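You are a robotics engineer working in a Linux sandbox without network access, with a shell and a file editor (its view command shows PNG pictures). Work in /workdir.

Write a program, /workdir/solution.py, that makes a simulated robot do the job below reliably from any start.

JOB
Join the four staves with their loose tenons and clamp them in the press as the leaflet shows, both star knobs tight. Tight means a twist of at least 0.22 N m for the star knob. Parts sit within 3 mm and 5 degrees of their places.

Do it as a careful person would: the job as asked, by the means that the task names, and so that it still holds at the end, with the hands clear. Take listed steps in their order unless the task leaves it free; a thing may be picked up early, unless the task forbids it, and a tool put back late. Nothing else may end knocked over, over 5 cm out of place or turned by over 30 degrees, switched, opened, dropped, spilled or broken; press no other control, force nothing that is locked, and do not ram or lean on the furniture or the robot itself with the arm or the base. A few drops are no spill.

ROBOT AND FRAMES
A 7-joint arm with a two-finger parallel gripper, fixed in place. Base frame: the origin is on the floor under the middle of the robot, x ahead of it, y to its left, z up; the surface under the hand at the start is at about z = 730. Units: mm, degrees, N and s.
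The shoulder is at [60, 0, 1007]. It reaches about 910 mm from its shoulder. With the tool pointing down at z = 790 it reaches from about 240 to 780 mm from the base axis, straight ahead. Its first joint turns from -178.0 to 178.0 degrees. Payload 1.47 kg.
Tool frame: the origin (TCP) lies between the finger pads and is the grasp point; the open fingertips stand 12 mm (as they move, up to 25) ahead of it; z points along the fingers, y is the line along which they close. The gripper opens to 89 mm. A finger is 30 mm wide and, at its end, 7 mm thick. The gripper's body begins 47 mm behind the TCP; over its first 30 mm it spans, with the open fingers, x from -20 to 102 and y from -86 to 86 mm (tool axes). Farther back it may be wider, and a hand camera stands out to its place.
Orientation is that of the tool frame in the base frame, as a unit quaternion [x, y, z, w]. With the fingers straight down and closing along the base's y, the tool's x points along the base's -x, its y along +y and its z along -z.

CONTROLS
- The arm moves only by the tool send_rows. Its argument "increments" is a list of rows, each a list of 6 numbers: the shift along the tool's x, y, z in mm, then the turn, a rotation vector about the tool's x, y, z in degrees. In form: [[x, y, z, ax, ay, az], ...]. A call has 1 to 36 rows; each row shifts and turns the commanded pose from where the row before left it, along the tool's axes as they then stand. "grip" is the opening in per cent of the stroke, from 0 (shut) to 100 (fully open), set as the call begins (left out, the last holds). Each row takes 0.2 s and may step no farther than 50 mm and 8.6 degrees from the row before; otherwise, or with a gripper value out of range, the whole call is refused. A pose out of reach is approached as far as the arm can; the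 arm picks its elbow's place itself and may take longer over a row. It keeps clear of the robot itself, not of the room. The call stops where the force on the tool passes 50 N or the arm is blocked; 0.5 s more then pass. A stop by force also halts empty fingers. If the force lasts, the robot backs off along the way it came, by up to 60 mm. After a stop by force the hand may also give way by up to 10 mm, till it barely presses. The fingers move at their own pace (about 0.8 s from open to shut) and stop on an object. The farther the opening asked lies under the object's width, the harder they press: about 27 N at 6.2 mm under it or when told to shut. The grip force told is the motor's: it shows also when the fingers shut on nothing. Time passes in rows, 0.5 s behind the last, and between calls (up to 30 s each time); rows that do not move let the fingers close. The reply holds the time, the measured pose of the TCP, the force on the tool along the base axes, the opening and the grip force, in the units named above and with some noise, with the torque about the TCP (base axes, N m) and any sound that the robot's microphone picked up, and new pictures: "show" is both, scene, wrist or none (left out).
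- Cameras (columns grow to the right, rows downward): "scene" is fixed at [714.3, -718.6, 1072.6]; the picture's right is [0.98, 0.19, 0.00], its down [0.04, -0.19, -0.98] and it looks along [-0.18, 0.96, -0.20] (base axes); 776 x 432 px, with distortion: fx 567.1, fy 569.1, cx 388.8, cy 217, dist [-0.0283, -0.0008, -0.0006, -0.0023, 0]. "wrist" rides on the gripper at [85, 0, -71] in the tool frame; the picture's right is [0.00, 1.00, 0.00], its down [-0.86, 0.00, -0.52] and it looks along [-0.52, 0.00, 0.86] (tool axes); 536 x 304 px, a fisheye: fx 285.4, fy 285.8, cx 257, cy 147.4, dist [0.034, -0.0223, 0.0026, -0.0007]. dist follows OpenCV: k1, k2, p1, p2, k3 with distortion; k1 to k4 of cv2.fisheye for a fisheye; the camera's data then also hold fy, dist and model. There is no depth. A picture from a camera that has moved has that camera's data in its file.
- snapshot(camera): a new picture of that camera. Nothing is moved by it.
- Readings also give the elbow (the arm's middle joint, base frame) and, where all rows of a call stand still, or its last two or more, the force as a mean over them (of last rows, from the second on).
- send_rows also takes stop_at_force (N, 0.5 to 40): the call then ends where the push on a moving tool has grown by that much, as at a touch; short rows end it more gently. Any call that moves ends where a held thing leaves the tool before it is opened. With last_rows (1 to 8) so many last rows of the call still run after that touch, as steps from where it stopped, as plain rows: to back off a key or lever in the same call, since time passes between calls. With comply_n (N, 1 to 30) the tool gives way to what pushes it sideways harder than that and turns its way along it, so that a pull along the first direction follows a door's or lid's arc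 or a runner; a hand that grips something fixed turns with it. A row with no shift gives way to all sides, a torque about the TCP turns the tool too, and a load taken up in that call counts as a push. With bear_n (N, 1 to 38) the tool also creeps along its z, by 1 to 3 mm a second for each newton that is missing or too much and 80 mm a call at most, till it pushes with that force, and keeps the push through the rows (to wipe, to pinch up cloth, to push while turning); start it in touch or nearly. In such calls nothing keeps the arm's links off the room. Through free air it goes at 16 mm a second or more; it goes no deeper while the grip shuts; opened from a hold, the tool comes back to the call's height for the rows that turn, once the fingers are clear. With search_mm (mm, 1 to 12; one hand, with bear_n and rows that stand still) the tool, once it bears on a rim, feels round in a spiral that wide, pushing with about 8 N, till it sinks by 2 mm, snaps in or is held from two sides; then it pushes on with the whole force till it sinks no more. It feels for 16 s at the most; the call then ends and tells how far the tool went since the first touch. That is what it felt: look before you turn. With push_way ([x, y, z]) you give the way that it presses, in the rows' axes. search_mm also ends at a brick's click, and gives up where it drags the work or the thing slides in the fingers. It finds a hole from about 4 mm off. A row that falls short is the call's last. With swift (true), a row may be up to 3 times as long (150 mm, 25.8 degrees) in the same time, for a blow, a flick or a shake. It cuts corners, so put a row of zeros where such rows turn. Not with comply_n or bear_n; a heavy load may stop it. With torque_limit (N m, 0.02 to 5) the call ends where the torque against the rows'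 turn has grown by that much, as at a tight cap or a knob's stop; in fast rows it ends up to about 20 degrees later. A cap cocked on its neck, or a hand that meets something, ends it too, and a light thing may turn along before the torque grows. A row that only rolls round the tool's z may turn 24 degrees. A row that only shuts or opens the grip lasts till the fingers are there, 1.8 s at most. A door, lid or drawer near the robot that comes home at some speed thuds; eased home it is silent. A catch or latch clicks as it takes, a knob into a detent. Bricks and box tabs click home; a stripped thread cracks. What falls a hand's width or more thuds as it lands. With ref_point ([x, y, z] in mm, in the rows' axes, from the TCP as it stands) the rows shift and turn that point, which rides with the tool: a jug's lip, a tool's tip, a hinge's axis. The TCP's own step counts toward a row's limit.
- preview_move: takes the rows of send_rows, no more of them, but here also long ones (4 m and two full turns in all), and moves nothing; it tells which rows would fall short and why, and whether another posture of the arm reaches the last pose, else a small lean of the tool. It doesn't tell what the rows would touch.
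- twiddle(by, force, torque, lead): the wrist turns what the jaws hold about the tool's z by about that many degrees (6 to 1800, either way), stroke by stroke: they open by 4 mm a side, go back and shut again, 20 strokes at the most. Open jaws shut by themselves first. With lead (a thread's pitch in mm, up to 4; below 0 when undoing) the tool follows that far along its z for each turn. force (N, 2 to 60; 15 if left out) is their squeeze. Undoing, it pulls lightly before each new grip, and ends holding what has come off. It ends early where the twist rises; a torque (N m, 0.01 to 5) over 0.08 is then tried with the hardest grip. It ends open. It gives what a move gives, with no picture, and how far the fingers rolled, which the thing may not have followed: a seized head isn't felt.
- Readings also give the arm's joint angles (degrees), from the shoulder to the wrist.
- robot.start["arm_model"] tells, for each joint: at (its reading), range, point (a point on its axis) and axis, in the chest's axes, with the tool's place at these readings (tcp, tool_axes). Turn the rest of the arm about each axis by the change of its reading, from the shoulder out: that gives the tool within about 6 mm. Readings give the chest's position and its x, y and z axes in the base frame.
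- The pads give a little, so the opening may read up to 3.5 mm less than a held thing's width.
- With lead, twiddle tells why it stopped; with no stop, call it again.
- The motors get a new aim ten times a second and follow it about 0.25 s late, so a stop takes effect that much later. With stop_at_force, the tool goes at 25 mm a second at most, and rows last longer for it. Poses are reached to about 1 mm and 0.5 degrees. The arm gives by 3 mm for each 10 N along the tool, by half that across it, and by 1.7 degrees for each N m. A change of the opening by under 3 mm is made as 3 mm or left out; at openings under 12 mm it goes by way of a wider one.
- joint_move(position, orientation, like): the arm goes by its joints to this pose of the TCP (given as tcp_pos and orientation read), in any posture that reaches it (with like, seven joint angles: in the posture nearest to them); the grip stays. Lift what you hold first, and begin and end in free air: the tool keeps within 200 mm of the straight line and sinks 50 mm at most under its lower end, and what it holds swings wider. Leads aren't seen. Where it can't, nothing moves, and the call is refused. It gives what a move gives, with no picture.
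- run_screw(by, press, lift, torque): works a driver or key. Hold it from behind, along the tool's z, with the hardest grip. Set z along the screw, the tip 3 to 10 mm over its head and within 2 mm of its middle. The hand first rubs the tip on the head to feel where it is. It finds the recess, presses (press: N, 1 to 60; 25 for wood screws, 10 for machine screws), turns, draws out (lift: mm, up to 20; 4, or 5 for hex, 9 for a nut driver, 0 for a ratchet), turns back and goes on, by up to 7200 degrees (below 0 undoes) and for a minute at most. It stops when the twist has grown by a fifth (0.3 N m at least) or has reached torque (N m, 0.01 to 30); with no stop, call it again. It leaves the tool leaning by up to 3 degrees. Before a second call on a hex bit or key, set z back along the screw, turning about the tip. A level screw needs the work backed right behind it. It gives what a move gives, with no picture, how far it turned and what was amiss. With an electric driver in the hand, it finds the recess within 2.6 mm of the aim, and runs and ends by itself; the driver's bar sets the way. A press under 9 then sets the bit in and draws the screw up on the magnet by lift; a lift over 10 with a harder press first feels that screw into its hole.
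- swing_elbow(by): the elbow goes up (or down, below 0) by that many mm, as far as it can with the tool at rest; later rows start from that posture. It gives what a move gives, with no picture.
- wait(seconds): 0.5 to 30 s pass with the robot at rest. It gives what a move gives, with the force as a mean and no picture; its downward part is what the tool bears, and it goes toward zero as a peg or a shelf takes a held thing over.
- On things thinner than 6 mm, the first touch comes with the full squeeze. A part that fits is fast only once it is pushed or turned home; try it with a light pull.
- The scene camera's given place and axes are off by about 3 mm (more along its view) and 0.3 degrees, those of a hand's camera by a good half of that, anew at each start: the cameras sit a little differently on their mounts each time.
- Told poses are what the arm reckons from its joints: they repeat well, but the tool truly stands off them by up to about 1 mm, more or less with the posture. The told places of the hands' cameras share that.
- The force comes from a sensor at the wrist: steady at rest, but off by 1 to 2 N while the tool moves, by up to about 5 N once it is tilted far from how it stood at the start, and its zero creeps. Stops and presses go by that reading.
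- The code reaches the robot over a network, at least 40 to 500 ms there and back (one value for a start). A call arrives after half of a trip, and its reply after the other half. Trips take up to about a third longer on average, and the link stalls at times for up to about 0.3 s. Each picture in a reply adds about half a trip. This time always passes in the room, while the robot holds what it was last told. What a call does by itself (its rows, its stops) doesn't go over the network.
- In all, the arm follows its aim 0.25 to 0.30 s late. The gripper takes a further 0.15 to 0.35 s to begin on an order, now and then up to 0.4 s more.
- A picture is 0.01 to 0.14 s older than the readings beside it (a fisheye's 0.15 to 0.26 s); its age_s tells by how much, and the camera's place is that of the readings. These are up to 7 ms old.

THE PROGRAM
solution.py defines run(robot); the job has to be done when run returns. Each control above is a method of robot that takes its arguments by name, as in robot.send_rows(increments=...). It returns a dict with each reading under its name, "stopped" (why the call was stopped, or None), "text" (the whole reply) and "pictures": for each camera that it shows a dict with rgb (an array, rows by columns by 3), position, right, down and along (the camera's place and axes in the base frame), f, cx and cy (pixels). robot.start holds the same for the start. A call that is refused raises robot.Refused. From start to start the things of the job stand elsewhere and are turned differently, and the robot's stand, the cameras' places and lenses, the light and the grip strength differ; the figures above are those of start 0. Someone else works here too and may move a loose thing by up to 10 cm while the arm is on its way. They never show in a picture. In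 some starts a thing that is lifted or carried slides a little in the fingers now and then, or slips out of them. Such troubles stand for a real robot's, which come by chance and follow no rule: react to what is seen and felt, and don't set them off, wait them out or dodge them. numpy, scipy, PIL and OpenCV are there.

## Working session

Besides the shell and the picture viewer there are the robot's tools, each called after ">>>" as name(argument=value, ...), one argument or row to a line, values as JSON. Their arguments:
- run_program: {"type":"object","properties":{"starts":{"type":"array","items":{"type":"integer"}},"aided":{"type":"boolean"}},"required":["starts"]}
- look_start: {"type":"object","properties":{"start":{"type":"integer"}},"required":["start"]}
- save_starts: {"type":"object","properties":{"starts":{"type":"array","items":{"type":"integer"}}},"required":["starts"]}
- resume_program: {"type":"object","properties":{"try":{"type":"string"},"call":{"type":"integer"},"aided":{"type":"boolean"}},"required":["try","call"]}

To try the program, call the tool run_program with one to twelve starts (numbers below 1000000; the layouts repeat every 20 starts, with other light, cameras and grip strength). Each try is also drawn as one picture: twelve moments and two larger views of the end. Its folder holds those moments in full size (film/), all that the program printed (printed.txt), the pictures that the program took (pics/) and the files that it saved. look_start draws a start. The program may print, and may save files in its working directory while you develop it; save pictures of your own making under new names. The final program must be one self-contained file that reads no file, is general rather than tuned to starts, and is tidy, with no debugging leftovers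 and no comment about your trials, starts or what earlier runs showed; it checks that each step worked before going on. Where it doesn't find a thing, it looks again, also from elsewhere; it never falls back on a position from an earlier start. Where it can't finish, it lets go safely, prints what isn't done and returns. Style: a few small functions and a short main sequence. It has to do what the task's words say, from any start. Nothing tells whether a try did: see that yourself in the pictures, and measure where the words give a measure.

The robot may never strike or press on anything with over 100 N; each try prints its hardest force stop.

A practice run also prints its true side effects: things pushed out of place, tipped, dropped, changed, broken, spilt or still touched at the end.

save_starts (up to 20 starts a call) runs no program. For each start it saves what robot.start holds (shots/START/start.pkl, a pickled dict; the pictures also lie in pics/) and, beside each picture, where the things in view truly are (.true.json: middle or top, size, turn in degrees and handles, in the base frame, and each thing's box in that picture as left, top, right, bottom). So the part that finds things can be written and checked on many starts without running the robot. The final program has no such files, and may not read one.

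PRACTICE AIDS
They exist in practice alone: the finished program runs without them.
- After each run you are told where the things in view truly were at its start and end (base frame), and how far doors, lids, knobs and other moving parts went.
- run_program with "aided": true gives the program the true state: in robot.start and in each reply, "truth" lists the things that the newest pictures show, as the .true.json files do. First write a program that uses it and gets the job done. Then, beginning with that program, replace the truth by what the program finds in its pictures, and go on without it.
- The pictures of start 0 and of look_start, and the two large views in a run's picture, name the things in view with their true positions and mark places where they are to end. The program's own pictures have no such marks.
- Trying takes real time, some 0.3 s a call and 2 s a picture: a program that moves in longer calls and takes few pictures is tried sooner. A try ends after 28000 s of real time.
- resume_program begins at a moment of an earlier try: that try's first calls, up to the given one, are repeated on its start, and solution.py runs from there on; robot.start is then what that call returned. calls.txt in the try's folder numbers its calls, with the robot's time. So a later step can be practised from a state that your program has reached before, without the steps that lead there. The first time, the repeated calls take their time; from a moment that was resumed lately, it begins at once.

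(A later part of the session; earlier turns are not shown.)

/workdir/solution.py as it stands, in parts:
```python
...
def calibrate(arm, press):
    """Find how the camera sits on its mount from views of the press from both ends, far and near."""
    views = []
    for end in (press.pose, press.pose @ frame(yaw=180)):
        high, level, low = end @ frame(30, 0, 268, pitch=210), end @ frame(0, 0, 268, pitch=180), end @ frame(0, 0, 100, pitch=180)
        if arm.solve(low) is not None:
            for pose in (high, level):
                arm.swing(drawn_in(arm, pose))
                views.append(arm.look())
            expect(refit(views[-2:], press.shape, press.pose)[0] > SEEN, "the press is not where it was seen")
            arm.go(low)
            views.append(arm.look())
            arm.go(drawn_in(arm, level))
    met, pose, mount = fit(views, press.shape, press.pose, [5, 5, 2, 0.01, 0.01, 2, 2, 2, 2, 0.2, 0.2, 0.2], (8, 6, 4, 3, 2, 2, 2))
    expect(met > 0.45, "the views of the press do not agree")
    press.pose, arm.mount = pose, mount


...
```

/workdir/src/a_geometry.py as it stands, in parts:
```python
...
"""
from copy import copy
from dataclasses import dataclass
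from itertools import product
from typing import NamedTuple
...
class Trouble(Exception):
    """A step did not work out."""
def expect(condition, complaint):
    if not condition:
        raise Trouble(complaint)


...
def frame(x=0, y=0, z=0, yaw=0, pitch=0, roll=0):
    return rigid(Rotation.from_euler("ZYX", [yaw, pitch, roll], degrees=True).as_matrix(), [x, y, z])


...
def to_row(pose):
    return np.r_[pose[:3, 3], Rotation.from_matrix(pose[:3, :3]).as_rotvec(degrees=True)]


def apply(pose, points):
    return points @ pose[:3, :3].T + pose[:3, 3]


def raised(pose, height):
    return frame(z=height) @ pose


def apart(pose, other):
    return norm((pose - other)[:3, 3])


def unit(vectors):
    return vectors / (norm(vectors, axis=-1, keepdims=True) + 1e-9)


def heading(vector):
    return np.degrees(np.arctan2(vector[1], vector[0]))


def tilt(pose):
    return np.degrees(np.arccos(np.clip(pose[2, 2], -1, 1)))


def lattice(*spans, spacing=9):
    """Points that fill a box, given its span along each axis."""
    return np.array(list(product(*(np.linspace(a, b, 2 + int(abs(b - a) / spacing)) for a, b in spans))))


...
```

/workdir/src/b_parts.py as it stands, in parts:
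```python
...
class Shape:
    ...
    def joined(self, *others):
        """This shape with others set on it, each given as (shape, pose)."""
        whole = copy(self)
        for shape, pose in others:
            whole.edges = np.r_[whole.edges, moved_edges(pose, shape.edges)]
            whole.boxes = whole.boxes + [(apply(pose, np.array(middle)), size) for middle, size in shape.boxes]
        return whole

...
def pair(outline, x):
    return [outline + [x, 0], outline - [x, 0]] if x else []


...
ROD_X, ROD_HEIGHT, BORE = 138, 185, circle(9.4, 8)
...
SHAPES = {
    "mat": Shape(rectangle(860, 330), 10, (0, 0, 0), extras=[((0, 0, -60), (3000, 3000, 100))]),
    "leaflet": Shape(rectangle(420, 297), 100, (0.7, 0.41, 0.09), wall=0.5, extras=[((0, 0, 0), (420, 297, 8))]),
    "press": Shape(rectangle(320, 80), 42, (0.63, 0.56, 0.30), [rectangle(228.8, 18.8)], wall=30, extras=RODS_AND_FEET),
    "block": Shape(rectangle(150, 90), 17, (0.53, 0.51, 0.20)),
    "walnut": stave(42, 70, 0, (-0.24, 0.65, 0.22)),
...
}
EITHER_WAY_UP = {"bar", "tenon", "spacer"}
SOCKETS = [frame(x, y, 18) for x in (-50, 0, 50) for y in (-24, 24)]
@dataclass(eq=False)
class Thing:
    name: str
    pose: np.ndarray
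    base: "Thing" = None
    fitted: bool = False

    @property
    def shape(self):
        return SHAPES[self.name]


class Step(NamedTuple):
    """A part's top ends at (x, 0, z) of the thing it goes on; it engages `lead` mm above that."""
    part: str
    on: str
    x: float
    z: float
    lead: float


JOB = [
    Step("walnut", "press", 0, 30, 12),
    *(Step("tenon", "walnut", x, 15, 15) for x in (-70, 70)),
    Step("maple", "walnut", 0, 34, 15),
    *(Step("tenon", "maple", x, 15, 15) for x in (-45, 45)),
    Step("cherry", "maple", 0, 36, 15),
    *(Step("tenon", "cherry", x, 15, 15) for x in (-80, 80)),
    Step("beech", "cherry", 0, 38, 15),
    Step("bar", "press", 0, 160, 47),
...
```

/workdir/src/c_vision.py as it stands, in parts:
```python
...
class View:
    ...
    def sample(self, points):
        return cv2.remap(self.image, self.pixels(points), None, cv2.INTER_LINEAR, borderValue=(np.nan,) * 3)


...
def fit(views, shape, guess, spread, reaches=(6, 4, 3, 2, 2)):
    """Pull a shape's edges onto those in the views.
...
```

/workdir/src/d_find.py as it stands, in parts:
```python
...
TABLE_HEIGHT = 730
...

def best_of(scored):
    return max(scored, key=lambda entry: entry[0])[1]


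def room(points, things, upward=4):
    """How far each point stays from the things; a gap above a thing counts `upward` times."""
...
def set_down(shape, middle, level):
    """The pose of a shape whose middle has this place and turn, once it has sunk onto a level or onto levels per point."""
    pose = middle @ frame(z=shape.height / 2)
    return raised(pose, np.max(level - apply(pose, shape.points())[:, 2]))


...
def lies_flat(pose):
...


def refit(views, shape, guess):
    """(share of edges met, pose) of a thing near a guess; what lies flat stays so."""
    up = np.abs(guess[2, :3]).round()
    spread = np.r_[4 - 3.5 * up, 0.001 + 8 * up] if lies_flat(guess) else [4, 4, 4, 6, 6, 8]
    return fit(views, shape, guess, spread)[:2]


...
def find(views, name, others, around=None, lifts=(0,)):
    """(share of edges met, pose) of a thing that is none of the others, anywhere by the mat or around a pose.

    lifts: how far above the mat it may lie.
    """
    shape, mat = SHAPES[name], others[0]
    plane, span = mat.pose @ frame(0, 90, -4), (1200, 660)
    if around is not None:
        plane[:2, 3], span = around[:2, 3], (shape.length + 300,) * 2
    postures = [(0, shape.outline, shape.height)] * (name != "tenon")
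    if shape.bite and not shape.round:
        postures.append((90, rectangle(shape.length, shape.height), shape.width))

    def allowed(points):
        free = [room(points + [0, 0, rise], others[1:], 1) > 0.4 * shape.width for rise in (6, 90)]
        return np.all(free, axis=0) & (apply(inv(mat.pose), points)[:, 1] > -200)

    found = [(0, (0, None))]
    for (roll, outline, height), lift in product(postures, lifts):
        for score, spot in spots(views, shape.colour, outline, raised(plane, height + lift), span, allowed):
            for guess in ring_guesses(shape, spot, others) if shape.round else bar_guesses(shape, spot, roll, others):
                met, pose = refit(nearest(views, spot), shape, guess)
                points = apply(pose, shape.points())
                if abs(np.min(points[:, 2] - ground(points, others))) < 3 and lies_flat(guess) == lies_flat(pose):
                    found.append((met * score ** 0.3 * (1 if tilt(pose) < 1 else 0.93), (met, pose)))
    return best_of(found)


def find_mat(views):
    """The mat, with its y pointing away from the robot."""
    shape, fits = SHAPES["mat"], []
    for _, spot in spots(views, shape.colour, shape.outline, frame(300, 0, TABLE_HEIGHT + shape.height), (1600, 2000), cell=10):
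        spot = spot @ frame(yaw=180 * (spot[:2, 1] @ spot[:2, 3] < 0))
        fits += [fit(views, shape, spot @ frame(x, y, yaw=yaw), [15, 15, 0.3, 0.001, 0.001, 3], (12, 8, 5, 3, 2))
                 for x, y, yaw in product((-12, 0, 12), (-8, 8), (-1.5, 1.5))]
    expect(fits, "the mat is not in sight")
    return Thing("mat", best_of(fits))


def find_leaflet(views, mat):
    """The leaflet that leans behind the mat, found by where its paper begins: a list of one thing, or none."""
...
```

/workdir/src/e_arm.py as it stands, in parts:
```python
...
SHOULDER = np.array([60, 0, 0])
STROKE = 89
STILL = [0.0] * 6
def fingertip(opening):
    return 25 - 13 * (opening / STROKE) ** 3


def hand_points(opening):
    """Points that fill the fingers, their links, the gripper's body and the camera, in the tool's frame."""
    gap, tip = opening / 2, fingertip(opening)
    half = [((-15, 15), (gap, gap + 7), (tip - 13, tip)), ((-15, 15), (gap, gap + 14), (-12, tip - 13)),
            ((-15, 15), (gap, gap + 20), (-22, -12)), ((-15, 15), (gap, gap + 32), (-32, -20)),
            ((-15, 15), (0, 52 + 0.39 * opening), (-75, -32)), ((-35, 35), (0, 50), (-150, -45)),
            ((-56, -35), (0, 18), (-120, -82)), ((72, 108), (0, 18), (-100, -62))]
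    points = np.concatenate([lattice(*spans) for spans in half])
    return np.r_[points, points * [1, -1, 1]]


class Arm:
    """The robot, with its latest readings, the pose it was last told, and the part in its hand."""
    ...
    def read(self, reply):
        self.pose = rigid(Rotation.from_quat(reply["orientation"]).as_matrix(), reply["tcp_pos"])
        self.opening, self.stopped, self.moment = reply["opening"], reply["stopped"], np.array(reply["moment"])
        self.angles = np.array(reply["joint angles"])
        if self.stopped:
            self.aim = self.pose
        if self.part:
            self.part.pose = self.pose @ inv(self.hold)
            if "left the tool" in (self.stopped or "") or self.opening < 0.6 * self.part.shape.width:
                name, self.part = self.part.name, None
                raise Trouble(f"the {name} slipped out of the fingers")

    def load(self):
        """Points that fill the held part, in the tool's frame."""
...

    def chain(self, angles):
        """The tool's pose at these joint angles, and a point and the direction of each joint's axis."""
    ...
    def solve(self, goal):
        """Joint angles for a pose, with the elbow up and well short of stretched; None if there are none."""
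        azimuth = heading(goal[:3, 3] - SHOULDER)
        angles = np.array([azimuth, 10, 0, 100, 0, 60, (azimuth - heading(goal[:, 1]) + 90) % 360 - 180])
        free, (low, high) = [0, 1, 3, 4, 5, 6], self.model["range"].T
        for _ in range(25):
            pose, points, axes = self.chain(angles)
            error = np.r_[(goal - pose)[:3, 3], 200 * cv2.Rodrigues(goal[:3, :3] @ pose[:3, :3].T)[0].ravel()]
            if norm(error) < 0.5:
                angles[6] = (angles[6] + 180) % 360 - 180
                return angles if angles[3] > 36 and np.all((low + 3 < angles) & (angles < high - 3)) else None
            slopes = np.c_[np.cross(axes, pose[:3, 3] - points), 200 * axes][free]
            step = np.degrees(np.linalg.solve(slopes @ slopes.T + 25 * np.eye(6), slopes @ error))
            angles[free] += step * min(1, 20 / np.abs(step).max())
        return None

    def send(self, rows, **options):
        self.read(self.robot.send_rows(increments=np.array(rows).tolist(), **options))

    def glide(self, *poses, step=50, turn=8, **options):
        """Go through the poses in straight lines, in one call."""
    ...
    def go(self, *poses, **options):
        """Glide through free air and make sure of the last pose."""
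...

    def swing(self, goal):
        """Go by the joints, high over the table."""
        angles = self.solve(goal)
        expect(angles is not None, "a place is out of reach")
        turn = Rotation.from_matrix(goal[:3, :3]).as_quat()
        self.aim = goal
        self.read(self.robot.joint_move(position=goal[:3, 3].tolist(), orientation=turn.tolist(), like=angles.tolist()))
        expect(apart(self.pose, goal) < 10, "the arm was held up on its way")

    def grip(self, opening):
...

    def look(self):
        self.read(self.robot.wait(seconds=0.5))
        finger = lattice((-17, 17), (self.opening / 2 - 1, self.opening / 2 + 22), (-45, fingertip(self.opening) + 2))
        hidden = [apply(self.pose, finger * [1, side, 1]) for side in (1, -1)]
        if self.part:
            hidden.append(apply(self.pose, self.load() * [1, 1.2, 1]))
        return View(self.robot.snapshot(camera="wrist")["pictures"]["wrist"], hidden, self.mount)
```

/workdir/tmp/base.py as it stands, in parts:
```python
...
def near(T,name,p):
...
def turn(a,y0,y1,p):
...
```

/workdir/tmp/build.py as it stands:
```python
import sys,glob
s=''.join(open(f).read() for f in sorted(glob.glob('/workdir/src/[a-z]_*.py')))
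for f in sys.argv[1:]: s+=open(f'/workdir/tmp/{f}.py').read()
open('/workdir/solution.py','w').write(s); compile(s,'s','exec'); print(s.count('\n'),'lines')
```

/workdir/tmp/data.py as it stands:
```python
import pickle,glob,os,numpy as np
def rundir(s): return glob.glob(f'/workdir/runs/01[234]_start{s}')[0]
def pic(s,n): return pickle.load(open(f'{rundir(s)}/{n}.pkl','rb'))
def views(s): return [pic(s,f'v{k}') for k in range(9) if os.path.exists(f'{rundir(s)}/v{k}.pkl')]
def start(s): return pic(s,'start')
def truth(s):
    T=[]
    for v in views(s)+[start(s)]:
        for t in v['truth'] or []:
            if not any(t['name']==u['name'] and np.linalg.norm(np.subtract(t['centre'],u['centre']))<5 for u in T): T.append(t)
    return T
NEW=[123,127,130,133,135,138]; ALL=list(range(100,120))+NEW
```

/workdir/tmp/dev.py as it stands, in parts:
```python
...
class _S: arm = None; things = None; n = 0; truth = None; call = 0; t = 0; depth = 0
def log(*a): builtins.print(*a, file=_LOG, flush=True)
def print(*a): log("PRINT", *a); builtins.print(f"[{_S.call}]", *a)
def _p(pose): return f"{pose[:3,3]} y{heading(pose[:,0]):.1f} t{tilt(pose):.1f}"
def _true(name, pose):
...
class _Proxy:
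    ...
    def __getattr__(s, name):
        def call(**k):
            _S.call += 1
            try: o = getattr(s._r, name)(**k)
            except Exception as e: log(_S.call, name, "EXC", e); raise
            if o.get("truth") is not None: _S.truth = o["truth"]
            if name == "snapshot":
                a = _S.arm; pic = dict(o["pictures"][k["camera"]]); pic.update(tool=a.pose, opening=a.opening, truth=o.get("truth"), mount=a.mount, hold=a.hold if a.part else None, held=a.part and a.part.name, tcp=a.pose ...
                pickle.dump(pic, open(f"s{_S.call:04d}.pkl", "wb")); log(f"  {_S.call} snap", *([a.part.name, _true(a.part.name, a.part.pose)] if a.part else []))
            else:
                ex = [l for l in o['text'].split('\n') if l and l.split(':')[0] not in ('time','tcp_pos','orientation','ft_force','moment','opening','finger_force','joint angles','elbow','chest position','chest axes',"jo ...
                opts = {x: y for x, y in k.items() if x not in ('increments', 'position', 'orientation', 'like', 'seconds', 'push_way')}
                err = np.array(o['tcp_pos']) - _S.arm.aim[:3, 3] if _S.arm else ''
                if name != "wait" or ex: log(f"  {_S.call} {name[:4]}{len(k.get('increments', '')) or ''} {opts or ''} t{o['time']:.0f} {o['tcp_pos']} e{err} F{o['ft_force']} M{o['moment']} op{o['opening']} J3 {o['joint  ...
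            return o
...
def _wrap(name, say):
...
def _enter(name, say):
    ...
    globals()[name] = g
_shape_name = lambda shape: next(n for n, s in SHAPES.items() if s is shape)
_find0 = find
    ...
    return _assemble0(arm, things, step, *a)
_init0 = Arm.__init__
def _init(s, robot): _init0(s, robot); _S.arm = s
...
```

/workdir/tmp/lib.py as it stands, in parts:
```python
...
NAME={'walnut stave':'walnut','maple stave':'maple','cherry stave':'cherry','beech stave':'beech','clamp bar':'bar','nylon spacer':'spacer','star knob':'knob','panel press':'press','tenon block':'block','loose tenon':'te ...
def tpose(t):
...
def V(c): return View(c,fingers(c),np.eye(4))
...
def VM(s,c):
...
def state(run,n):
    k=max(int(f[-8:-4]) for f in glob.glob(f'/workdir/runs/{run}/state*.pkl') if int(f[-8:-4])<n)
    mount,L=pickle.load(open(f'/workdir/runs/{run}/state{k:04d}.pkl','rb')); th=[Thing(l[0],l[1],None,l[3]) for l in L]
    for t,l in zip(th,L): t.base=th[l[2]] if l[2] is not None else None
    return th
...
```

```bash
cd /workdir; cp -r src tmp/src_old; python - <<'E'
import re
def sub(f,a,b):
    s=open(f).read(); assert s.count(a)==1,(f,a,s.count(a)); open(f,'w').write(s.replace(a,b))
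sub('src/a_geometry.py','from itertools import product','from functools import cache\nfrom itertools import product')
# ---- parts
s=open('src/b_parts.py').read()
s=s[:s.index('class Step')]+'''class Step(NamedTuple):
    """A part's top goes to (x, 0, z) in the frame of the press."""
    part: str
    x: float
    z: float


JOB = [
    Step("walnut", 0, 30), Step("tenon", -70, 45), Step("tenon", 70, 45),
    Step("maple", 0, 64), Step("tenon", -45, 79), Step("tenon", 45, 79),
    Step("cherry", 0, 100), Step("tenon", -80, 115), Step("tenon", 80, 115),
    Step("beech", 0, 138),
    Step("bar", 0, 160),
    Step("spacer", -ROD_X, 170), Step("spacer", ROD_X, 170),
    Step("knob", -ROD_X, 201), Step("knob", ROD_X, 201),
]
'''
s=s.replace('''class Thing:
    name: str
    pose: np.ndarray
    base: "Thing" = None
    fitted: bool = False
''','''class Thing:
    """Something on the table; base is the thing that it sits in or on and moves with."""
    name: str
    pose: np.ndarray
    base: "Thing" = None
''')
open('src/b_parts.py','w').write(s)
# ---- find
sub('src/d_find.py','spread = np.r_[4 - 3.5 * up, 0.001 + 8 * up]','spread = np.r_[4 - 3.9 * up, 0.001 + 8 * up]')
sub('src/d_find.py','''    postures = [(0, shape.outline, shape.height)] * (name != "tenon")
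''','''    postures = [(0, shape.outline, shape.height)]
''')
sub('src/d_find.py','''def find_mat(views):''','''def brightness(view, points):
    """The log brightness of points against the mat's; nan where the view does not show them."""
    return np.log(view.sample(apply(inv(view.camera), points)[None])[0]).mean(1)


def fills_hole(views, tenon):
    """Whether a tenon stands at this pose; if not, its dark hole shows."""
    return any(brightness(view, apply(tenon, np.outer([0, -7, -15], [0, 0, 1]))).min() > -0.18 for view in views)


def darkness_of_holes(views, shape, pose):
    """How well a stave's mortises show where this pose would have them."""
    total = 0
    for view, (quarter, holes) in product(views, ((0, shape.holes), (2, shape.holes_below))):
        face = pose @ shape.face(quarter)
        for hole in holes:
            points = apply(face, np.r_[hole.mean(0), 0] + np.outer([0, -18, 18], [1, 0, 0]))
            (inside, *beside), ray = brightness(view, points), view.camera[:3, 3] - points[0]
            weight = max(unit(ray) @ face[:3, 2] - 0.2, 0) * (400 / norm(ray)) ** 2
            total += weight * np.nan_to_num(0.82 - np.exp(inside - np.mean(beside)))
    return total


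def find_mat(views):''')
# ---- arm
sub('src/e_arm.py','''def hand_points(opening):''','''@cache
def hand_points(opening):''')
sub('src/e_arm.py','''        self.opening, self.stopped, self.moment = reply["opening"], reply["stopped"], np.array(reply["moment"])
        self.angles = np.array(reply["joint angles"])
        if self.stopped:
            self.aim = self.pose
        if self.part:
            self.part.pose = self.pose @ inv(self.hold)
            if "left the tool" in (self.stopped or "") or self.opening < 0.6 * self.part.shape.width:
                name, self.part = self.part.name, None
                raise Trouble(f"the {name} slipped out of the fingers")
''','''        self.opening, self.squeezing = reply["opening"], reply["finger_force"] > 5
        self.angles, self.stopped = np.array(reply["joint angles"]), reply["stopped"] or ""
        if self.stopped:
            self.aim = self.pose
        if self.part and ("left the tool" in self.stopped or self.opening < 3):
            part, self.part = self.part, None
            if norm((self.pose - part.pose)[:2, 3]) > 40:
                part.pose, part.base = self.pose @ inv(self.hold), None
            raise Trouble(f"the {part.name} slipped out of the fingers")

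    def call(self, control, **arguments):
        try:
            self.read(getattr(self.robot, control)(**arguments))
        except self.robot.Refused as refusal:
            self.aim = self.pose
            raise Trouble(f"a move was refused: {refusal}") from refusal
''')
sub('src/e_arm.py','self.read(self.robot.send_rows(increments=np.array(rows).tolist(), **options))','self.call("send_rows", increments=np.array(rows).tolist(), **options)')
sub('src/e_arm.py','self.read(self.robot.joint_move(position=goal[:3, 3].tolist(), orientation=turn.tolist(), like=angles.tolist()))','self.call("joint_move", position=goal[:3, 3].tolist(), orientation=turn.tolist(), like=angles.tolist())')
sub('src/e_arm.py','self.read(self.robot.wait(seconds=0.5))','self.call("wait", seconds=0.5)')
sub('src/e_arm.py','''        azimuth = heading(goal[:3, 3] - SHOULDER)
        angles =''','''        if goal[2, 2] > -0.3:
            return None
        azimuth = heading(goal[:3, 3] - SHOULDER)
        angles =''')
sub('src/e_arm.py','"""Joint angles for a pose, with the elbow up and well short of stretched; None if there are none."""','"""Joint angles for a downward pose, with the elbow up and well short of stretched; None if there are none."""')
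sub('src/e_arm.py','apply(self.pose, self.load() * [1, 1.2, 1])','apply(self.pose, self.load() * [1, 1.2, 1])')
E
cat > src/f_plan.py <<'E'


# ---------------------------------------------------------------- planning grasps

TRAVEL_HEIGHT = 1025
STRAIGHT_LIFT = 60
# The ways to put a part down, as (pitch, roll), the handiest first. From a lean it drops flat.
POSTURES = {"spacer": [(0, 0), (30, 0), (90, 0)], "knob": [(0, 0), (10, 0), (48, 0), (90, 0)],
            "bar": [(0, 0), (0, 45), (0, 90)], "tenon": [(0, 0), (0, 90)], "stave": [(0, 0), (90, 0), (0, 90)]}


class Grasp(NamedTuple):
    """hold is the tool's pose in the frame of the face it comes from; the jaws close along that frame's y."""
    cost: float
    face: np.ndarray
    hold: np.ndarray
    width: float
    opening: float


@cache
def grasps(shape):
    """The ways to take a part between the fingers, the plainest first."""
    if shape.round:
        faces, leans = product((0, 2), range(0, 360, 30)), (0, 10, -10, 20, -20, 30, -30, 45, 55, 65, 75)
        ways = list(product(leans, (0, 7, -7), (0,), (1, 0.7)))
    elif shape.long:
        faces, leans = product(range(4), (0, 180)), (0, 8, -8, 16, -16, 24, 32, 45)
        ways = list(product(leans, (0, 20, 40), (0, 8, -8), (1,)))
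    else:
        faces, leans = [*product((0, 2), (0, 180)), *product((1, 3), (90, 270))], (0, 8, -8, 16, -16, 24, 32, 45, 55, 62)
        ways = list(product(leans, (0, 9), (0,), (1,)))
    found = []
    for quarter, twist in faces:
        face = shape.face(quarter) @ frame(yaw=twist)
        _, width, thickness = np.ptp(apply(inv(face), shape.points()), axis=0).round()
        for lean, shift, roll, depth in ways:
            side = -1 if lean < 0 else 1
            corner = frame(side * max(-2, 15 - abs(lean) / 3) + shift, 0, -min(shape.bite * depth, thickness - 1), roll=roll)
            hold = corner @ frame(pitch=180 + lean) @ frame(15 * side, 0, -fingertip(width))
            cost = abs(lean) / 4 + 25 * abs(shift) / shape.length + abs(roll) + 20 * (1 - depth)
            cost += 30 * (shape.round and width > shape.width + 2)
            found += [Grasp(cost, face, hold, width, width + 22), Grasp(cost + 4, face, hold, width, width + 11)]
    return sorted(found, key=lambda grasp: grasp.cost)


def settled(face, hold):
    """The tool's pose in the part's frame, once the jaws have centred the part and turned its sides flat."""
    return face @ frame(hold[0, 3], 0, hold[2, 3], pitch=np.degrees(np.arctan2(hold[0, 2], hold[2, 2])))


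def alike(part, pose):
    """A pose of a part, and the others that will do as well."""
    sides = [pose, pose @ part.shape.face(2)] if part.name in EITHER_WAY_UP else [pose]
    return [side @ frame(yaw=yaw) for side in sides for yaw in range(0, 360, 30 if part.shape.round else 180)]


def resting_poses(part, things):
    """For each posture of a part, its poses on the freest spots of the mat in easy reach."""
    mat, shape = things[0], part.shape
    places = apply(mat.pose, lattice((-380, 380), (-110, 110), (0, 0), spacing=20))
    strain = np.abs(norm((places - SHOULDER)[:, :2], axis=1) - 470) / 8
    for pitch, roll in POSTURES.get(part.name, POSTURES["stave"]):
        poses = []
        for yaw in range(0, 360 if shape.round else 180, 30):
            pose = set_down(shape, frame(yaw=heading(mat.pose[:, 0]) + yaw, pitch=-pitch, roll=roll), 0)
            points = places[:, None] + apply(pose, shape.points()[::7])
            free = room(points.reshape(-1, 3), things[1:], 1).reshape(len(places), -1).min(1)
            best = np.argmax(np.minimum(free, 100) - strain)
            poses += [(free[best], frame(*places[best]) @ frame(yaw=turn * 0) @ pose @ frame(yaw=turn)) for turn in (0,)]
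        yield [same for free, pose in sorted(poses, key=lambda entry: -min(entry[0], 60)) if free > 12 for same in alike(part, pose)]
E
echo
```

```text
(no output)
```

```bash
cd /workdir; python - <<'E'
s=open('src/f_plan.py').read()
s=s[:s.index('def resting_poses')]+'''def resting_poses(part, things):
    """For each posture of a part, its poses on the freest spots of the mat in easy reach."""
    mat, shape = things[0], part.shape
    places = apply(mat.pose, lattice((-380, 380), (-110, 110), (0, 0), spacing=20)[::2])
    strain = np.abs(norm((places - SHOULDER)[:, :2], axis=1) - 470) / 8
    for pitch, roll in POSTURES.get(part.name, POSTURES["stave"]):
        poses = []
        for yaw in range(0, 1 if shape.round and not pitch else 360, 30):
            pose = set_down(shape, frame(yaw=heading(mat.pose[:, 0]) + yaw, pitch=pitch, roll=roll), 0)
            points = places[:, None] + apply(pose, shape.points()[::7])
            free = room(points.reshape(-1, 3), things[1:], 1).reshape(len(places), -1).min(1)
            ease = np.where(free > 12, np.minimum(free, 100) - strain, -np.inf)
            poses.append((ease.max(), frame(*places[ease.argmax()]) @ pose))
        poses.sort(key=lambda entry: -entry[0])
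        yield [same for ease, pose in poses if ease > -np.inf for same in alike(part, pose)]


def drawn_in(arm, pose):
    """The pose, moved toward the robot as far as it takes to reach it."""
    inward = unit((SHOULDER - pose[:3, 3])[:2])
    poses = (frame(*inward * shift) @ pose for shift in range(0, 300, 20))
    return next((near for near in poses if arm.solve(near) is not None), pose)


def way_up(arm, tool, load):
    """Poses that lead from the tool's up to where hand and load clear everything on the table."""
    rise = TRAVEL_HEIGHT - apply(tool, np.r_[hand_points(0), load])[:, 2].min()
    heights = np.linspace(STRAIGHT_LIFT, max(rise, STRAIGHT_LIFT), 4)
    return [raised(tool, STRAIGHT_LIFT)] + [drawn_in(arm, raised(tool, height)) for height in heights[1:]]


def crowding(arm, tool, points, things):
    """How close things come to the arm and to points that ride on the tool; infinite if there is no room."""
    points = apply(tool, points)
    if points[:, 2].min() < TABLE_HEIGHT - 3 or (angles := arm.solve(tool)) is None:
        return np.inf
    joints = arm.chain(angles)[1]
    limbs = np.r_[np.linspace(joints[3], joints[5], 8), np.linspace(joints[6], apply(tool, np.array([0, 0, -247])), 4)]
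    from_robot = norm((points - SHOULDER)[:, :2], axis=1).min() - 80
    gap = min(room(points, things).min(), room(limbs, things, 1).min() - 58, from_robot)
    return np.inf if gap < 2 else max(0, 30 / gap - 3) + max(0, 52 - angles[3]) / 4 + 20 * abs(tool[2, 1])


def awkwardness(arm, tool, opening, part, hold, things):
    """The cost of taking or leaving a part with the tool at a pose, the way up from there included."""
    hand = hand_points(opening)
    cost = crowding(arm, tool, hand, things)
    if cost < np.inf:
        load = apply(inv(hold), part.shape.points())
        first, *rest = way_up(arm, tool, load)
        loaded = hand if part.shape.round or part.name == "bar" else np.r_[hand, load]
        cost += max(crowding(arm, first, hand, things), *(crowding(arm, pose, loaded, things) for pose in rest))
    return cost


def easiest_goal(arm, part, hold, width, goals, things):
    """(cost, pose) of the goal at which a held part is left most easily; the first that is plain wins."""
    best = np.inf, None
    for goal in sorted(goals, key=lambda goal: round(abs((goal @ hold)[2, 1]), 1)):
        if 40 * abs((goal @ hold)[2, 1]) < best[0] > 0.5:
            cost = awkwardness(arm, goal @ hold, width + RELEASE, part, hold, things)
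            best = min(best, (cost, goal), key=lambda entry: entry[0])
    return best


def easiest_grasp(arm, part, goals, things, limit=np.inf):
    """The grasp with which a part is best taken and brought to one of the goals; None if none costs less than the limit."""
    best = None
    for grasp in grasps(part.shape):
        if grasp.cost < limit:
            hold = grasp.face @ grasp.hold
            cost = grasp.cost + awkwardness(arm, part.pose @ hold, grasp.opening, part, hold, things)
            if cost < limit:
                cost += easiest_goal(arm, part, settled(grasp.face, grasp.hold), grasp.width, goals, things)[0]
            if cost < limit:
                limit, best = cost, grasp
    return best
'''
s=s.replace("STRAIGHT_LIFT = 60\n","STRAIGHT_LIFT = 60\nRELEASE = 14\n")
open('src/f_plan.py','w').write(s)
E
cat > src/g_look.py <<'E'


# ---------------------------------------------------------------- looking around

LOOSE = ["block", "walnut", "maple", "cherry", "bar", "beech", "spacer", "spacer", "knob", "knob"]
SEEN, SURE = 0.33, 0.55
LIFTS = (0, 22, 44)


def named(things, name):
    return next(thing for thing in things if thing.name == name)


def besides(things, thing):
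    return [other for other in things if other is not thing and other.base is not thing]


def place_at(things, thing, pose):
    """Note where a thing is now; what sits in or on it has gone along."""
    riders = [rider for rider in things if rider.base is thing]
    if riders and pose[:3, 0] @ thing.pose[:3, 0] < 0:
        pose = pose @ frame(yaw=180)
    for rider in riders:
        rider.pose = pose @ inv(thing.pose) @ rider.pose
    thing.pose = pose


def sighting(views, things, thing):
    """(share of edges met, pose) of a thing, with whatever sits on it, near where it is thought to be."""
    riders = [(rider.shape, inv(thing.pose) @ rider.pose) for rider in things if rider.base is thing]
    return refit(views, thing.shape.joined(*riders), thing.pose)


def correct(views, things, thing):
    """Take a thing's exact pose from a close look."""
    met, pose = sighting(views, things, thing)
    expect(met > SEEN and apart(pose, thing.pose) < 8, f"the {thing.name} is not where it was seen")
    place_at(things, thing, pose)


def look_down(arm, azimuth, radius):
    low = frame(*SHOULDER[:2], 900, azimuth) @ frame(np.clip(radius, 330, 610), yaw=-90, pitch=210)
    arm.swing(way_up(arm, low, arm.load())[-1])
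    return arm.look()


def sweep(arm, radius):
    """Views along an arc over the table, to both sides as far as the mat goes."""
    views, start = [], heading(arm.pose[:3, 3] - SHOULDER)
    step = -20 if start > 0 else 20
    for azimuths in (np.arange(start, 8 * step, step), np.arange(start - step, -8 * step, -step)):
        for azimuth in azimuths:
            views.append(look_down(arm, azimuth, radius))
            if not views[-1].shows_mat and any(view.shows_mat for view in views):
                break
    return views


def look_at(arm, pose, sides=(40, -100)):
    """Views of a place from above, taken so far to its sides."""
    offset = pose[:2, 3] - SHOULDER[:2]
    return [look_down(arm, heading(offset) + np.degrees(side / max(330, norm(offset))), norm(offset)) for side in sides]


def seek(arm, name, others, views, met, pose):
    """The pose of a thing, given the best match so far. While in doubt, look closer, then over the whole table."""
    for radius in (560, 400, None):
        if met < SURE and pose is not None:
            views += look_at(arm, pose)
            met, pose = max(refit(views[-2:], SHAPES[name], pose), find(views[-2:], name, others, pose, LIFTS), key=score_of)
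        if met < SURE and radius:
            views += sweep(arm, radius)
            met, pose = find(views, name, others, None, LIFTS)
    expect(met > SEEN, f"the {name} is nowhere to be seen")
    return pose


def locate(arm, things, thing):
    """Look at a thing where it was, and for it if it has gone. Of a stave, also see which way up it is."""
    others, shape, views = besides(things, thing), thing.shape, look_at(arm, thing.pose)
    match = sighting(views, things, thing)
    if score_of(match) < SURE or shape.round:
        match = max(match, find(views, thing.name, others, thing.pose), key=score_of)
    pose = seek(arm, thing.name, others, views, *match)
    if thing.name in STAVES:
        if abs(pose[2, 2]) < 0.5:
            views += [view for side in (170, -170) for view in look_at(arm, pose @ frame(z=side), (-30,))]
        if darkness_of_holes(views, shape, pose @ shape.face(2)) > darkness_of_holes(views, shape, pose) + 0.05:
            pose = pose @ shape.face(2)
    place_at(things, thing, pose)
    return views


def calibrate(arm, press):
    """Find how the camera sits on its mount from views of the press from both ends, far and near."""
    views, arm.mount = [], np.eye(4)
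    for end in (press.pose, press.pose @ frame(yaw=180)):
        high, level, low = end @ frame(30, 0, 268, pitch=210), end @ frame(0, 0, 268, pitch=180), end @ frame(0, 0, 100, pitch=180)
        if arm.solve(low) is not None:
            for pose in (high, level):
                arm.swing(drawn_in(arm, pose))
                views.append(arm.look())
            expect(refit(views[-2:], press.shape, press.pose)[0] > SEEN, "the press is not where it was seen")
            arm.go(low)
            views.append(arm.look())
            arm.go(drawn_in(arm, level))
    met, pose, mount = fit(views, press.shape, press.pose, [5, 5, 2, 0.01, 0.01, 2, 2, 2, 2, 0.2, 0.2, 0.2], (8, 6, 4, 3, 2, 2, 2))
    expect(met > 0.45, "the views of the press do not agree")
    press.pose, arm.mount = pose, mount


def survey(arm, things):
    """Find everything on the table."""
    arm.mount = np.eye(4)
    views = sweep(arm, 500)
    mat = find_mat(views)
    things[:] = [mat, *find_leaflet(views, mat)]
    for name in ["press"] + LOOSE:
        things.append(Thing(name, seek(arm, name, things, views, *find(views, name, things))))
        if name == "press":
            calibrate(arm, things[-1])
            for view in views:
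                view.camera = view.camera @ arm.mount
            mat.pose[2, 3] = things[-1].pose[2, 3] - things[-1].shape.height
            mat.pose = refit(views, mat.shape, mat.pose)[1]
    block = named(things, "block")
    things += [Thing("tenon", block.pose @ socket, block) for socket in SOCKETS]


def watch_press(arm, things):
    """See from beside the press, past whatever is in the hand, whether it has been moved."""
    press, poses = named(things, "press"), []
    for end in (press.pose, press.pose @ frame(yaw=180)):
        aside = -110 * np.sign(end[:2, 1] @ end[:2, 3])
        poses.append(way_up(arm, end @ frame(-70, aside, pitch=180), arm.load())[-1])
    arm.swing(min(poses, key=lambda pose: (arm.solve(pose) is None, -pose[:3, 0] @ arm.pose[:3, 0])))
    met, pose = sighting([arm.look()], things, press)
    if met < SEEN:
        locate(arm, things, press)
    elif apart(pose @ frame(ROD_X), press.pose @ frame(ROD_X)) + apart(pose @ frame(-ROD_X), press.pose @ frame(-ROD_X)) > 7:
        place_at(things, press, pose)
E
cat > src/h_work.py <<'E'


# ---------------------------------------------------------------- handling the parts

HOVER = 90
THREAD_PITCH, THREAD_TRAVEL = 1.25, 8
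CLOSING_TORQUE = 0.35


def descend(arm, tool, **options):
    """Come down from the travelling height to hover over a pose of the tool."""
    way = way_up(arm, tool, arm.load())
    hover = way[0] if arm.part else drawn_in(arm, raised(tool, HOVER))
    if arm.part and arm.part.shape.long and arm.pose[:3, 2] @ tool[:3, 2] < 0.8:
        arm.go(drawn_in(arm, raised(arm.pose, STRAIGHT_LIFT)))
    arm.swing(way[-1])
    arm.go(*(pose for pose in way[-2::-1] if pose[2, 3] > hover[2, 3]), hover, **options)


def ascend(arm):
    if apply(arm.pose, np.r_[hand_points(0), arm.load()])[:, 2].min() < TRAVEL_HEIGHT - 20:
        arm.go(*way_up(arm, arm.pose, arm.load()))


def close_on(arm, things, part, grasp):
    """Check the part's place from close by, and shut the fingers on it. Returns the tool's pose in its frame."""
    descend(arm, part.pose @ grasp.face @ grasp.hold, grip=100 * grasp.opening / STROKE)
    correct([arm.look()], things, part.base if part.name == "tenon" and part.base else part)
    tool = part.pose @ grasp.face @ grasp.hold
    arm.go(raised(tool, 40))
    arm.glide(tool, step=5, stop_at_force=8)
    expect(apart(arm.pose, tool) < 3, f"the fingers were held up over the {part.name}")
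    arm.grip(0)
    expect(abs(arm.opening - grasp.width) < 3, f"the fingers did not close on the {part.name} properly")
    return settled(grasp.face, inv(part.pose @ grasp.face) @ arm.pose)


def take(arm, things, part, grasp):
    arm.hold, arm.part = close_on(arm, things, part, grasp), part
    arm.glide(raised(arm.pose, 20), step=7)
    ascend(arm)
    part.base = None


def carry(arm, things, goals):
    """Bring the held part over the handiest of some goals. Returns that goal, or None if the hand fits at none."""
    part = arm.part
    goal = easiest_goal(arm, part, arm.hold, round(arm.opening), goals, besides(things, part))[1]
    if goal is not None:
        part.pose = goal
        descend(arm, goal @ arm.hold)
    return goal


def let_go(arm):
    """Open the fingers, draw them back and rise until the part shows below them."""
    arm.part = None
    arm.grip(arm.opening + RELEASE)
    back = arm.pose @ frame(z=-25)
    arm.go(back, raised(back, 35), drawn_in(arm, raised(back, HOVER - 25)))


def set_aside(arm, things):
    """Put the held part down on the mat, in the handiest posture that the hold allows."""
    part = arm.part
    expect(any(carry(arm, things, goals) is not None for goals in resting_poses(part, besides(things, part))),
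           f"there is no place to put the {part.name} down")
    arm.glide(raised(part.pose @ arm.hold, -6), step=4, stop_at_force=5)
    let_go(arm)
    ascend(arm)


def seat(arm, tool):
    """Lower the held part until the tool has this pose; where it lands on a rim, feel for the way in."""
    arm.glide(raised(tool, -4), step=4, stop_at_force=8)
    for width in (4, 4, 6):
        start = arm.pose
        if (start - tool)[2, 3] > 2:
            arm.send([STILL] * 3, bear_n=12, search_mm=width, push_way=(-start[2, :3]).tolist())
            if (start - arm.pose)[2, 3] < 2 < (arm.pose - tool)[2, 3]:
                arm.glide(raised(arm.pose, 3), raised(start, 3))
                arm.glide(raised(start, -3), step=2, stop_at_force=8)
    expect(abs((arm.pose - tool)[2, 3]) < 3 and apart(arm.pose, tool) < 10, f"the {arm.part.name} did not go in")


def goal_of(things, step):
    return named(things, "press").pose @ frame(step.x, 0, step.z)


def confirm(views, things, part, step):
    """Whether a part is seen in its place in the press; if so, it belongs to the press from now on."""
    press = named(things, "press")
    correct(views, things, press)
    goal = goal_of(things, step)
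    if part.name == "knob":
        goal[:3, :3] = part.pose[:3, :3] if lies_flat(part.pose) else goal[:3, :3]
    met, pose = refit(views, part.shape, goal)
    if fills_hole(views, goal) if part.name == "tenon" else met > SEEN and apart(pose, goal) < 3.5:
        part.pose, part.base = goal, press
    return part.base is press


def install(arm, things, part, step):
    """Fit the held part, let go of it and see that it sits in its place."""
    watch_press(arm, things)
    goal = carry(arm, things, alike(part, goal_of(things, step)))
    expect(goal is not None, f"the hand cannot bring the {part.name} to its place")
    if not part.shape.long:
        offset = inv(goal_of(things, step)) @ goal
        correct([arm.look()], things, named(things, "press"))
        goal = goal_of(things, step) @ offset
        arm.go(raised(goal @ arm.hold, 45))
    seat(arm, goal @ arm.hold)
    let_go(arm)
    views = [arm.look()]
    ascend(arm)
    expect(confirm(views, things, part, step), f"the {part.name} does not sit in its place")


def rearrange(arm, things, part):
    """Move a part that lies awkwardly, so that it lies handier."""
    others = besides(things, part)
    choices = (easiest_grasp(arm, part, goals, others) for goals in resting_poses(part, others))
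    grasp = next(filter(None, choices), None)
    expect(grasp, f"the hand cannot get at the {part.name}")
    take(arm, things, part, grasp)
    set_aside(arm, things)


def assemble(arm, things, step):
    """Fetch the part of a step and fit it."""
    press = named(things, "press")
    loose = [thing for thing in things if thing.name == step.part and thing.base is not press]
    part = min(loose, key=lambda thing: apart(thing.pose, goal_of(things, step)))
    if apart(part.pose, goal_of(things, step)) < 45:
        locate(arm, things, press)
        if confirm(look_at(arm, part.pose), things, part, step):
            return
    for _ in range(5):
        if not part.base or not fills_hole(locate(arm, things, part.base), part.pose):
            part.base = None
            locate(arm, things, part)
        goals = alike(part, goal_of(things, step)) if tilt(part.pose) < 15 or not part.shape.round else []
        if grasp := easiest_grasp(arm, part, goals, besides(things, part), 40):
            take(arm, things, part, grasp)
            return install(arm, things, part, step)
        rearrange(arm, things, part)
    raise Trouble(f"the {part.name} does not come to lie handily")


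def tighten(arm, things, step):
    """Turn a knob down its rod, stroke by stroke, until it resists with the closing torque."""
    watch_press(arm, things)
    knob = min((thing for thing in things if thing.name == "knob"), key=lambda thing: apart(thing.pose, goal_of(things, step)))
    plain = [(arm.solve(knob.pose @ grasp.face @ grasp.hold), grasp) for grasp in grasps(knob.shape) if grasp.cost == 0]
    close_on(arm, things, knob, min(plain, key=lambda pair: np.inf if pair[0] is None else pair[0][6])[1])
    for _ in range(12):
        start, count = arm.angles[6], 3 * int((170 - arm.angles[6]) / 60)
        arm.send([[0, 0, 1, 0, 0, 0]] + [[0, 0, THREAD_PITCH / 18, 0, 0, 20]] * count + [STILL], torque_limit=CLOSING_TORQUE)
        turn, tight = arm.angles[6] - start, "torque" in arm.stopped
        knob.pose = knob.pose @ frame(z=-THREAD_PITCH * turn / 360, yaw=-turn)
        arm.grip(knob.shape.length + RELEASE)
        if tight:
            break
        arm.send([[0, 0, -1, 0, 0, 0]] + [[0, 0, 0, 0, 0, -20]] * count + [STILL])
        arm.grip(0)
    ascend(arm)
    expect(tight and (goal_of(things, step) - knob.pose)[2, 3] > THREAD_TRAVEL - 3, "a knob is not down and tight yet")


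def free_hand(arm, things):
    """Bring the hand up, empty; a part that it holds is put down on the mat."""
    if arm.squeezing and not arm.part:
        arm.grip(arm.opening + RELEASE)
    ascend(arm)
    if arm.part:
        set_aside(arm, things)


def persevere(arm, things, task, *details):
    """Carry out a task, taking it up again after trouble. Returns whether it is done."""
    for _ in range(8):
        try:
            free_hand(arm, things)
            task(arm, things, *details)
            return True
        except Trouble as trouble:
            print(trouble)
    with suppress(Trouble):
        free_hand(arm, things)
    return False


def run(robot):
    arm, things = Arm(robot), []
    tasks = [(survey,), *((assemble, step) for step in JOB), *((tighten, step) for step in JOB[-2:] * 2)]
    while tasks and persevere(arm, things, *tasks[0]):
        tasks.pop(0)
    for task, *steps in tasks:
        print("not done:", task.__name__, *(step.part for step in steps))
E
python - <<'E'
def sub(f,a,b):
    s=open(f).read(); assert s.count(a)==1,(f,a,s.count(a)); open(f,'w').write(s.replace(a,b))
sub('/workdir/src/a_geometry.py','from copy import copy','from contextlib import suppress\nfrom copy import copy')
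sub('/workdir/src/b_parts.py','EITHER_WAY_UP = {"bar", "tenon", "spacer"}','STAVES, EITHER_WAY_UP = {"walnut", "maple", "cherry", "beech"}, {"bar", "tenon", "spacer"}')
sub('/workdir/src/d_find.py','''def best_of(scored):
    return max(scored, key=lambda entry: entry[0])[1]''','''def score_of(entry):
    return entry[0]


def best_of(scored):
    return max(scored, key=score_of)[1]''')
s=open('/workdir/src/f_plan.py').read().replace('key=lambda entry: entry[0])','key=score_of)').replace('poses.sort(key=lambda entry: -entry[0])','poses.sort(key=score_of, reverse=True)'); open('/workdir/src/f_plan.py','w').write(s)
E
python tmp/build.py
```

```text
1093 lines
```

```bash
cd /workdir; python - <<'E'
def sub(f,a,b):
    s=open(f).read(); assert s.count(a)==1,(f,a,s.count(a)); open(f,'w').write(s.replace(a,b))
g,h='src/g_look.py','src/h_work.py'
sub(g,'''    """Take a thing's exact pose from a close look."""
    met, pose = sighting(views, things, thing)
    expect(met > SEEN and apart(pose, thing.pose) < 8, f"the {thing.name} is not where it was seen")
    place_at(things, thing, pose)
''','''    """Take a thing's exact pose from a close look. Returns whether it was seen where expected."""
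    met, pose = sighting(views, things, thing)
    if there := met > SEEN and apart(pose, thing.pose) < 8:
        place_at(things, thing, pose)
    return there
''')
sub(g,'views, arm.mount = [], np.eye(4)','views = []')
sub(g,'aside = -110','aside = -130')
sub(h,'''    correct([arm.look()], things, part.base if part.name == "tenon" and part.base else part)
''','''    landmark = part.base if part.name == "tenon" and part.base else part
    expect(correct([arm.look()], things, landmark), f"the {landmark.name} is not where it was seen")
''')
sub(h,'goal[:3, :3] = part.pose[:3, :3] if lies_flat(part.pose) else goal[:3, :3]','goal = frame(*goal[:3, 3], heading(part.pose[:, 0]))')
sub(h,'''    close_on(arm, things, knob, min(plain, key=lambda pair: np.inf if pair[0] is None else pair[0][6])[1])
''','''    hold = close_on(arm, things, knob, min(plain, key=lambda pair: np.inf if pair[0] is None else pair[0][6])[1])
''')
sub(h,'''        turn, tight = arm.angles[6] - start, "torque" in arm.stopped
        knob.pose = knob.pose @ frame(z=-THREAD_PITCH * turn / 360, yaw=-turn)
''','''        sunk, tight = THREAD_PITCH * (arm.angles[6] - start) / 360, "torque" in arm.stopped
        knob.pose = frame(*knob.pose[:3, 3] - [0, 0, sunk], heading((arm.pose @ inv(hold))[:, 0]))
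''')
d='tmp/dev.py'
s=open(d).read()
s=s.replace('''*([a.part.name, _true(a.part.name, a.part.pose)] if a.part else []))''','''*([a.part.name, _true(a.part.name, a.pose @ inv(a.hold))] if a.part else []))''')
s=s[:s.index('_shape_name =')]+'''_shape_name = lambda shape: next(n for n, s in SHAPES.items() if s.colour is shape.colour)
_find0 = find
def find(*a, **k):
    _S.depth += 1
    try: return _find0(*a, **k)
    finally: _S.depth -= 1
_wrap("find", lambda r, views, name, *a: f"{name} " + ("None" if r[1] is None else f"met {r[0]:.2f} " + _p(r[1]) + " " + _true(name, r[1])))
_wrap("refit", lambda r, views, shape, guess: not _S.depth and f"{_shape_name(shape)} met {r[0]:.2f} {_p(r[1])} moved {to_row(inv(guess) @ r[1])[[0,1,2,5]]} {_true(_shape_name(shape), r[1])}")
_wrap("easiest_grasp", lambda r, arm, part, *a: "None" if r is None else f"cost {r.cost:.1f} face {r.face[:3,2].round()} lean {180-tilt(r.hold):.0f} at {r.hold[:3,3]} open {r.opening:.0f}")
_wrap("calibrate", lambda r, arm, press: f"{to_row(arm.mount).round(2).tolist()} {_p(press.pose)} {_true('press', press.pose)}")
_wrap("darkness_of_holes", lambda r, *a: abs(r) < 0.1 and f"{r:.2f}")
_enter("locate", lambda arm, things, thing: thing.name)
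_enter("seat", lambda arm, tool: f"{arm.part.name} tool goal {tool[:3,3]}")
_enter("set_aside", lambda *a: "")
_persevere0 = persevere
def persevere(arm, things, task, *a):
    log(f"==== {task.__name__} {a} @call {_S.call}")
    pickle.dump((arm.mount, [(t.name, t.pose, things.index(t.base) if t.base else None) for t in things]), open(f"state{_S.call:04d}.pkl", "wb"))
    return _persevere0(arm, things, task, *a)
'''+s[s.index('_init0 ='):]
open(d,'w').write(s)
sub('tmp/lib.py','Thing(l[0],l[1],None,l[3])','Thing(l[0],l[1])')
E
cd tmp; cat > p1.py <<'E'
from lib import *
import time,sys
from multiprocessing import Pool
class R: pass
def world(s):
    T=truth(s); pr=tpose([t for t in T if t['name']=='panel press'][0])
    if pr[:2,1]@pr[:2,3]<0: pr=pr@frame(yaw=180)
    mat=Thing('mat',pr@frame(0,-50,-42)); things=[mat]
    things+=find_leaflet([V(c) for c in views(s)],mat); things.append(Thing('press',pr))
    for t in T:
        n=NAME.get(t['name'])
        if n in LOOSE:
            p=tpose(t)
            if n=='spacer': p[:3,:3]=pr[:3,:3]
            if t['tilt']>10:
                vs=[VM(s,pic(s,k[:-4])) for k in os.listdir(rundir(s)) if k.startswith(n) and k[-5] in 'ab']+[VM(s,c) for c in views(s)]; p=find(vs,n,[mat]+things[1:3],p)[1]
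            things.append(Thing(n,p))
    b=named(things,'block')
    return things+[Thing('tenon',b.pose@k,b) for k in SOCKETS]
def mkarm(s):
    r=R(); r.start=pickle.load(open(f'/workdir/shots/{s%20}/start.pkl','rb')); return Arm(r)
def plan(arm,things,part,step,always=False):
    line=''
    for k in range(5):
        others=besides(things,part); goals=alike(part,goal_of(things,step)) if tilt(part.pose)<15 or not part.shape.round else []
        g=easiest_grasp(arm,part,goals,others,40); direct=bool(g); tier=''
        if not g:
            for tier,goals in enumerate(resting_poses(part,others)):
                if g:=easiest_grasp(arm,part,goals,others): break
        if not g: return line+f' {part.name}:NONE'
        hold=g.face@g.hold; a=awkwardness(arm,part.pose@hold,g.opening,part,hold,others); b,goal=easiest_goal(arm,part,settled(g.face,g.hold),g.width,goals,others)
        if g.cost+a+b>6 or not direct or line or always: line+=f' {part.name[:3]}{tier}(t{tilt(part.pose):.0f}):l{180-tilt(g.hold):.0f},c{g.cost:.0f}+{a:.0f}+{b:.0f}'
        if direct: return line
        part.pose,part.base=goal,None
        if (part.name,tier) in (('spacer',1),('knob',1),('bar',1)): part.pose=frame(*goal[:2,3],740+part.shape.height,heading(goal[:,0]))
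    return line+' LOOP'
def one(s):
    cv2.setNumThreads(1)
    arm=mkarm(s); things=world(s); line=f'{s}'; t0=time.time(); press=named(things,'press')
    for step in JOB:
        loose=[t for t in things if t.name==step.part and t.base is not press]
        if not loose: line+=f' {step.part}:missing'; continue
        part=min(loose,key=lambda t:apart(t.pose,goal_of(things,step)))
        line+=plan(arm,things,part,step)
        part.pose,part.base=goal_of(things,step),press
    return line+f' {time.time()-t0:.0f}s'
if __name__=='__main__':
  with Pool(2) as P:
    for l in P.imap(one,[int(a) for a in sys.argv[1:]] or [100,101,102,123,104,105,106,127,108,109,130,111,112,133,114,135,116,117,138,119]): print(l,flush=True)
E
OMP_NUM_THREADS=1 timeout 550 python p1.py
```

```text
100 kno(t0):l55,c14+3+0 11s
101 4s
102 8s
123 spa(t0):l10,c10+1+0 10s
104 ten(t0):l16,c4+5+0 10s
105 4s
106 spa(t0):l0,c7+1+0 8s
127 5s
108 wal(t0):l0,c4+3+0 7s
109 map(t0):l0,c4+2+0 ten(t0):l16,c4+5+0 11s
130 wal(t0):l0,c4+9+0 spa0(t38):l0,c0+1+0 spa(t0):l0,c0+0+0 kno(t0):l30,c8+4+0 35s
111 kno(t0):l30,c8+3+0 7s
112 10s
133 kno0(t45):l65,c20+14+0 kno(t0):l0,c0+0+0 19s
114 spa(t0):l10,c2+4+0 4s
135 wal(t0):l0,c8+4+0 che(t0):l16,c4+4+0 spa(t0):l20,c5+2+0 kno0(t32):l55,c18+17+0 kno(t0):l0,c0+0+0 27s
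116 map(t0):l0,c8+1+0 5s
117 6s
138 spa0(t42):l20,c12+1+0 spa(t0):l0,c0+0+0 spa(t0):l30,c8+0+0 16s
```

```bash
cd /workdir/tmp; cat > t9.py <<'E'
from p1 import *
for s in (103,123,107,127,113,133,115,135,110,130,118,138,119):
    print(s,[(NAME[t['name']],t['centre'],t['yaw'],t['tilt']) for t in truth(s) if t['tilt']>3 and 'leaf' not in t['name']], [k[:-4] for k in os.listdir(rundir(s)) if k[:2] in('kn','sp')][:20] if s==138 else '')
for s,n in ((138,'spacer'),(135,'knob'),(133,'knob'),(130,'spacer')):
    th=world(s); t=next(t for t in truth(s) if NAME.get(t['name'])==n and t['tilt']>10)
    for i in '01':
        try: cs=[pic(s,f'{n}{i}{k}') for k in 'ab']
        except: continue
        if norm(cs[0]['tcp'][:2]-np.array(t['centre'][:2]))>330: continue
        others=[x for x in th if x.name!='tenon' and apart(x.pose,tpose(t))>30]
        m,p=find([VM(s,c) for c in cs],n,others,tpose(t),LIFTS)
        if p is not None: print(s,n,i,f'{m:.2f}',apply(p,np.array([0,0,-SHAPES[n].height/2]))-t['centre'],f'{tilt(p):.0f}/{t["tilt"]}')
E
OMP_NUM_THREADS=1 python t9.py;  OMP_NUM_THREADS=1 python p1.py 119
```

```text
103 [('knob', [277.0, 89.0, 744.0], -140.0, 44)] 
123 [('knob', [277.0, 89.0, 744.0], -140.0, 44)] 
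107 [('knob', [226.0, -85.0, 744.0], 89.0, 45)] 
127 [('knob', [226.0, -85.0, 744.0], 89.0, 45)] 
113 [('knob', [244.0, 213.0, 744.0], -45.0, 45)] 
133 [('knob', [244.0, 213.0, 744.0], -45.0, 45)] 
115 [('knob', [845.0, 194.0, 744.0], 130.0, 39)] 
135 [('knob', [845.0, 194.0, 744.0], 130.0, 39)] 
110 [('spacer', [283.0, -257.0, 741.0], -136.0, 38)] 
130 [('spacer', [283.0, -257.0, 741.0], -136.0, 38)] 
118 [('spacer', [507.0, -42.0, 741.0], -44.0, 90)] 
138 [('spacer', [507.0, -42.0, 741.0], -44.0, 90)] ['spacer12b', 'knob13b', 'spacer11d1', 'spacer11a', 'knob14a', 'knob14b', 'knob13a', 'spacer11d0', 'spacer11b', 'spacer11c', 'spacer12a']
119 [] 
```

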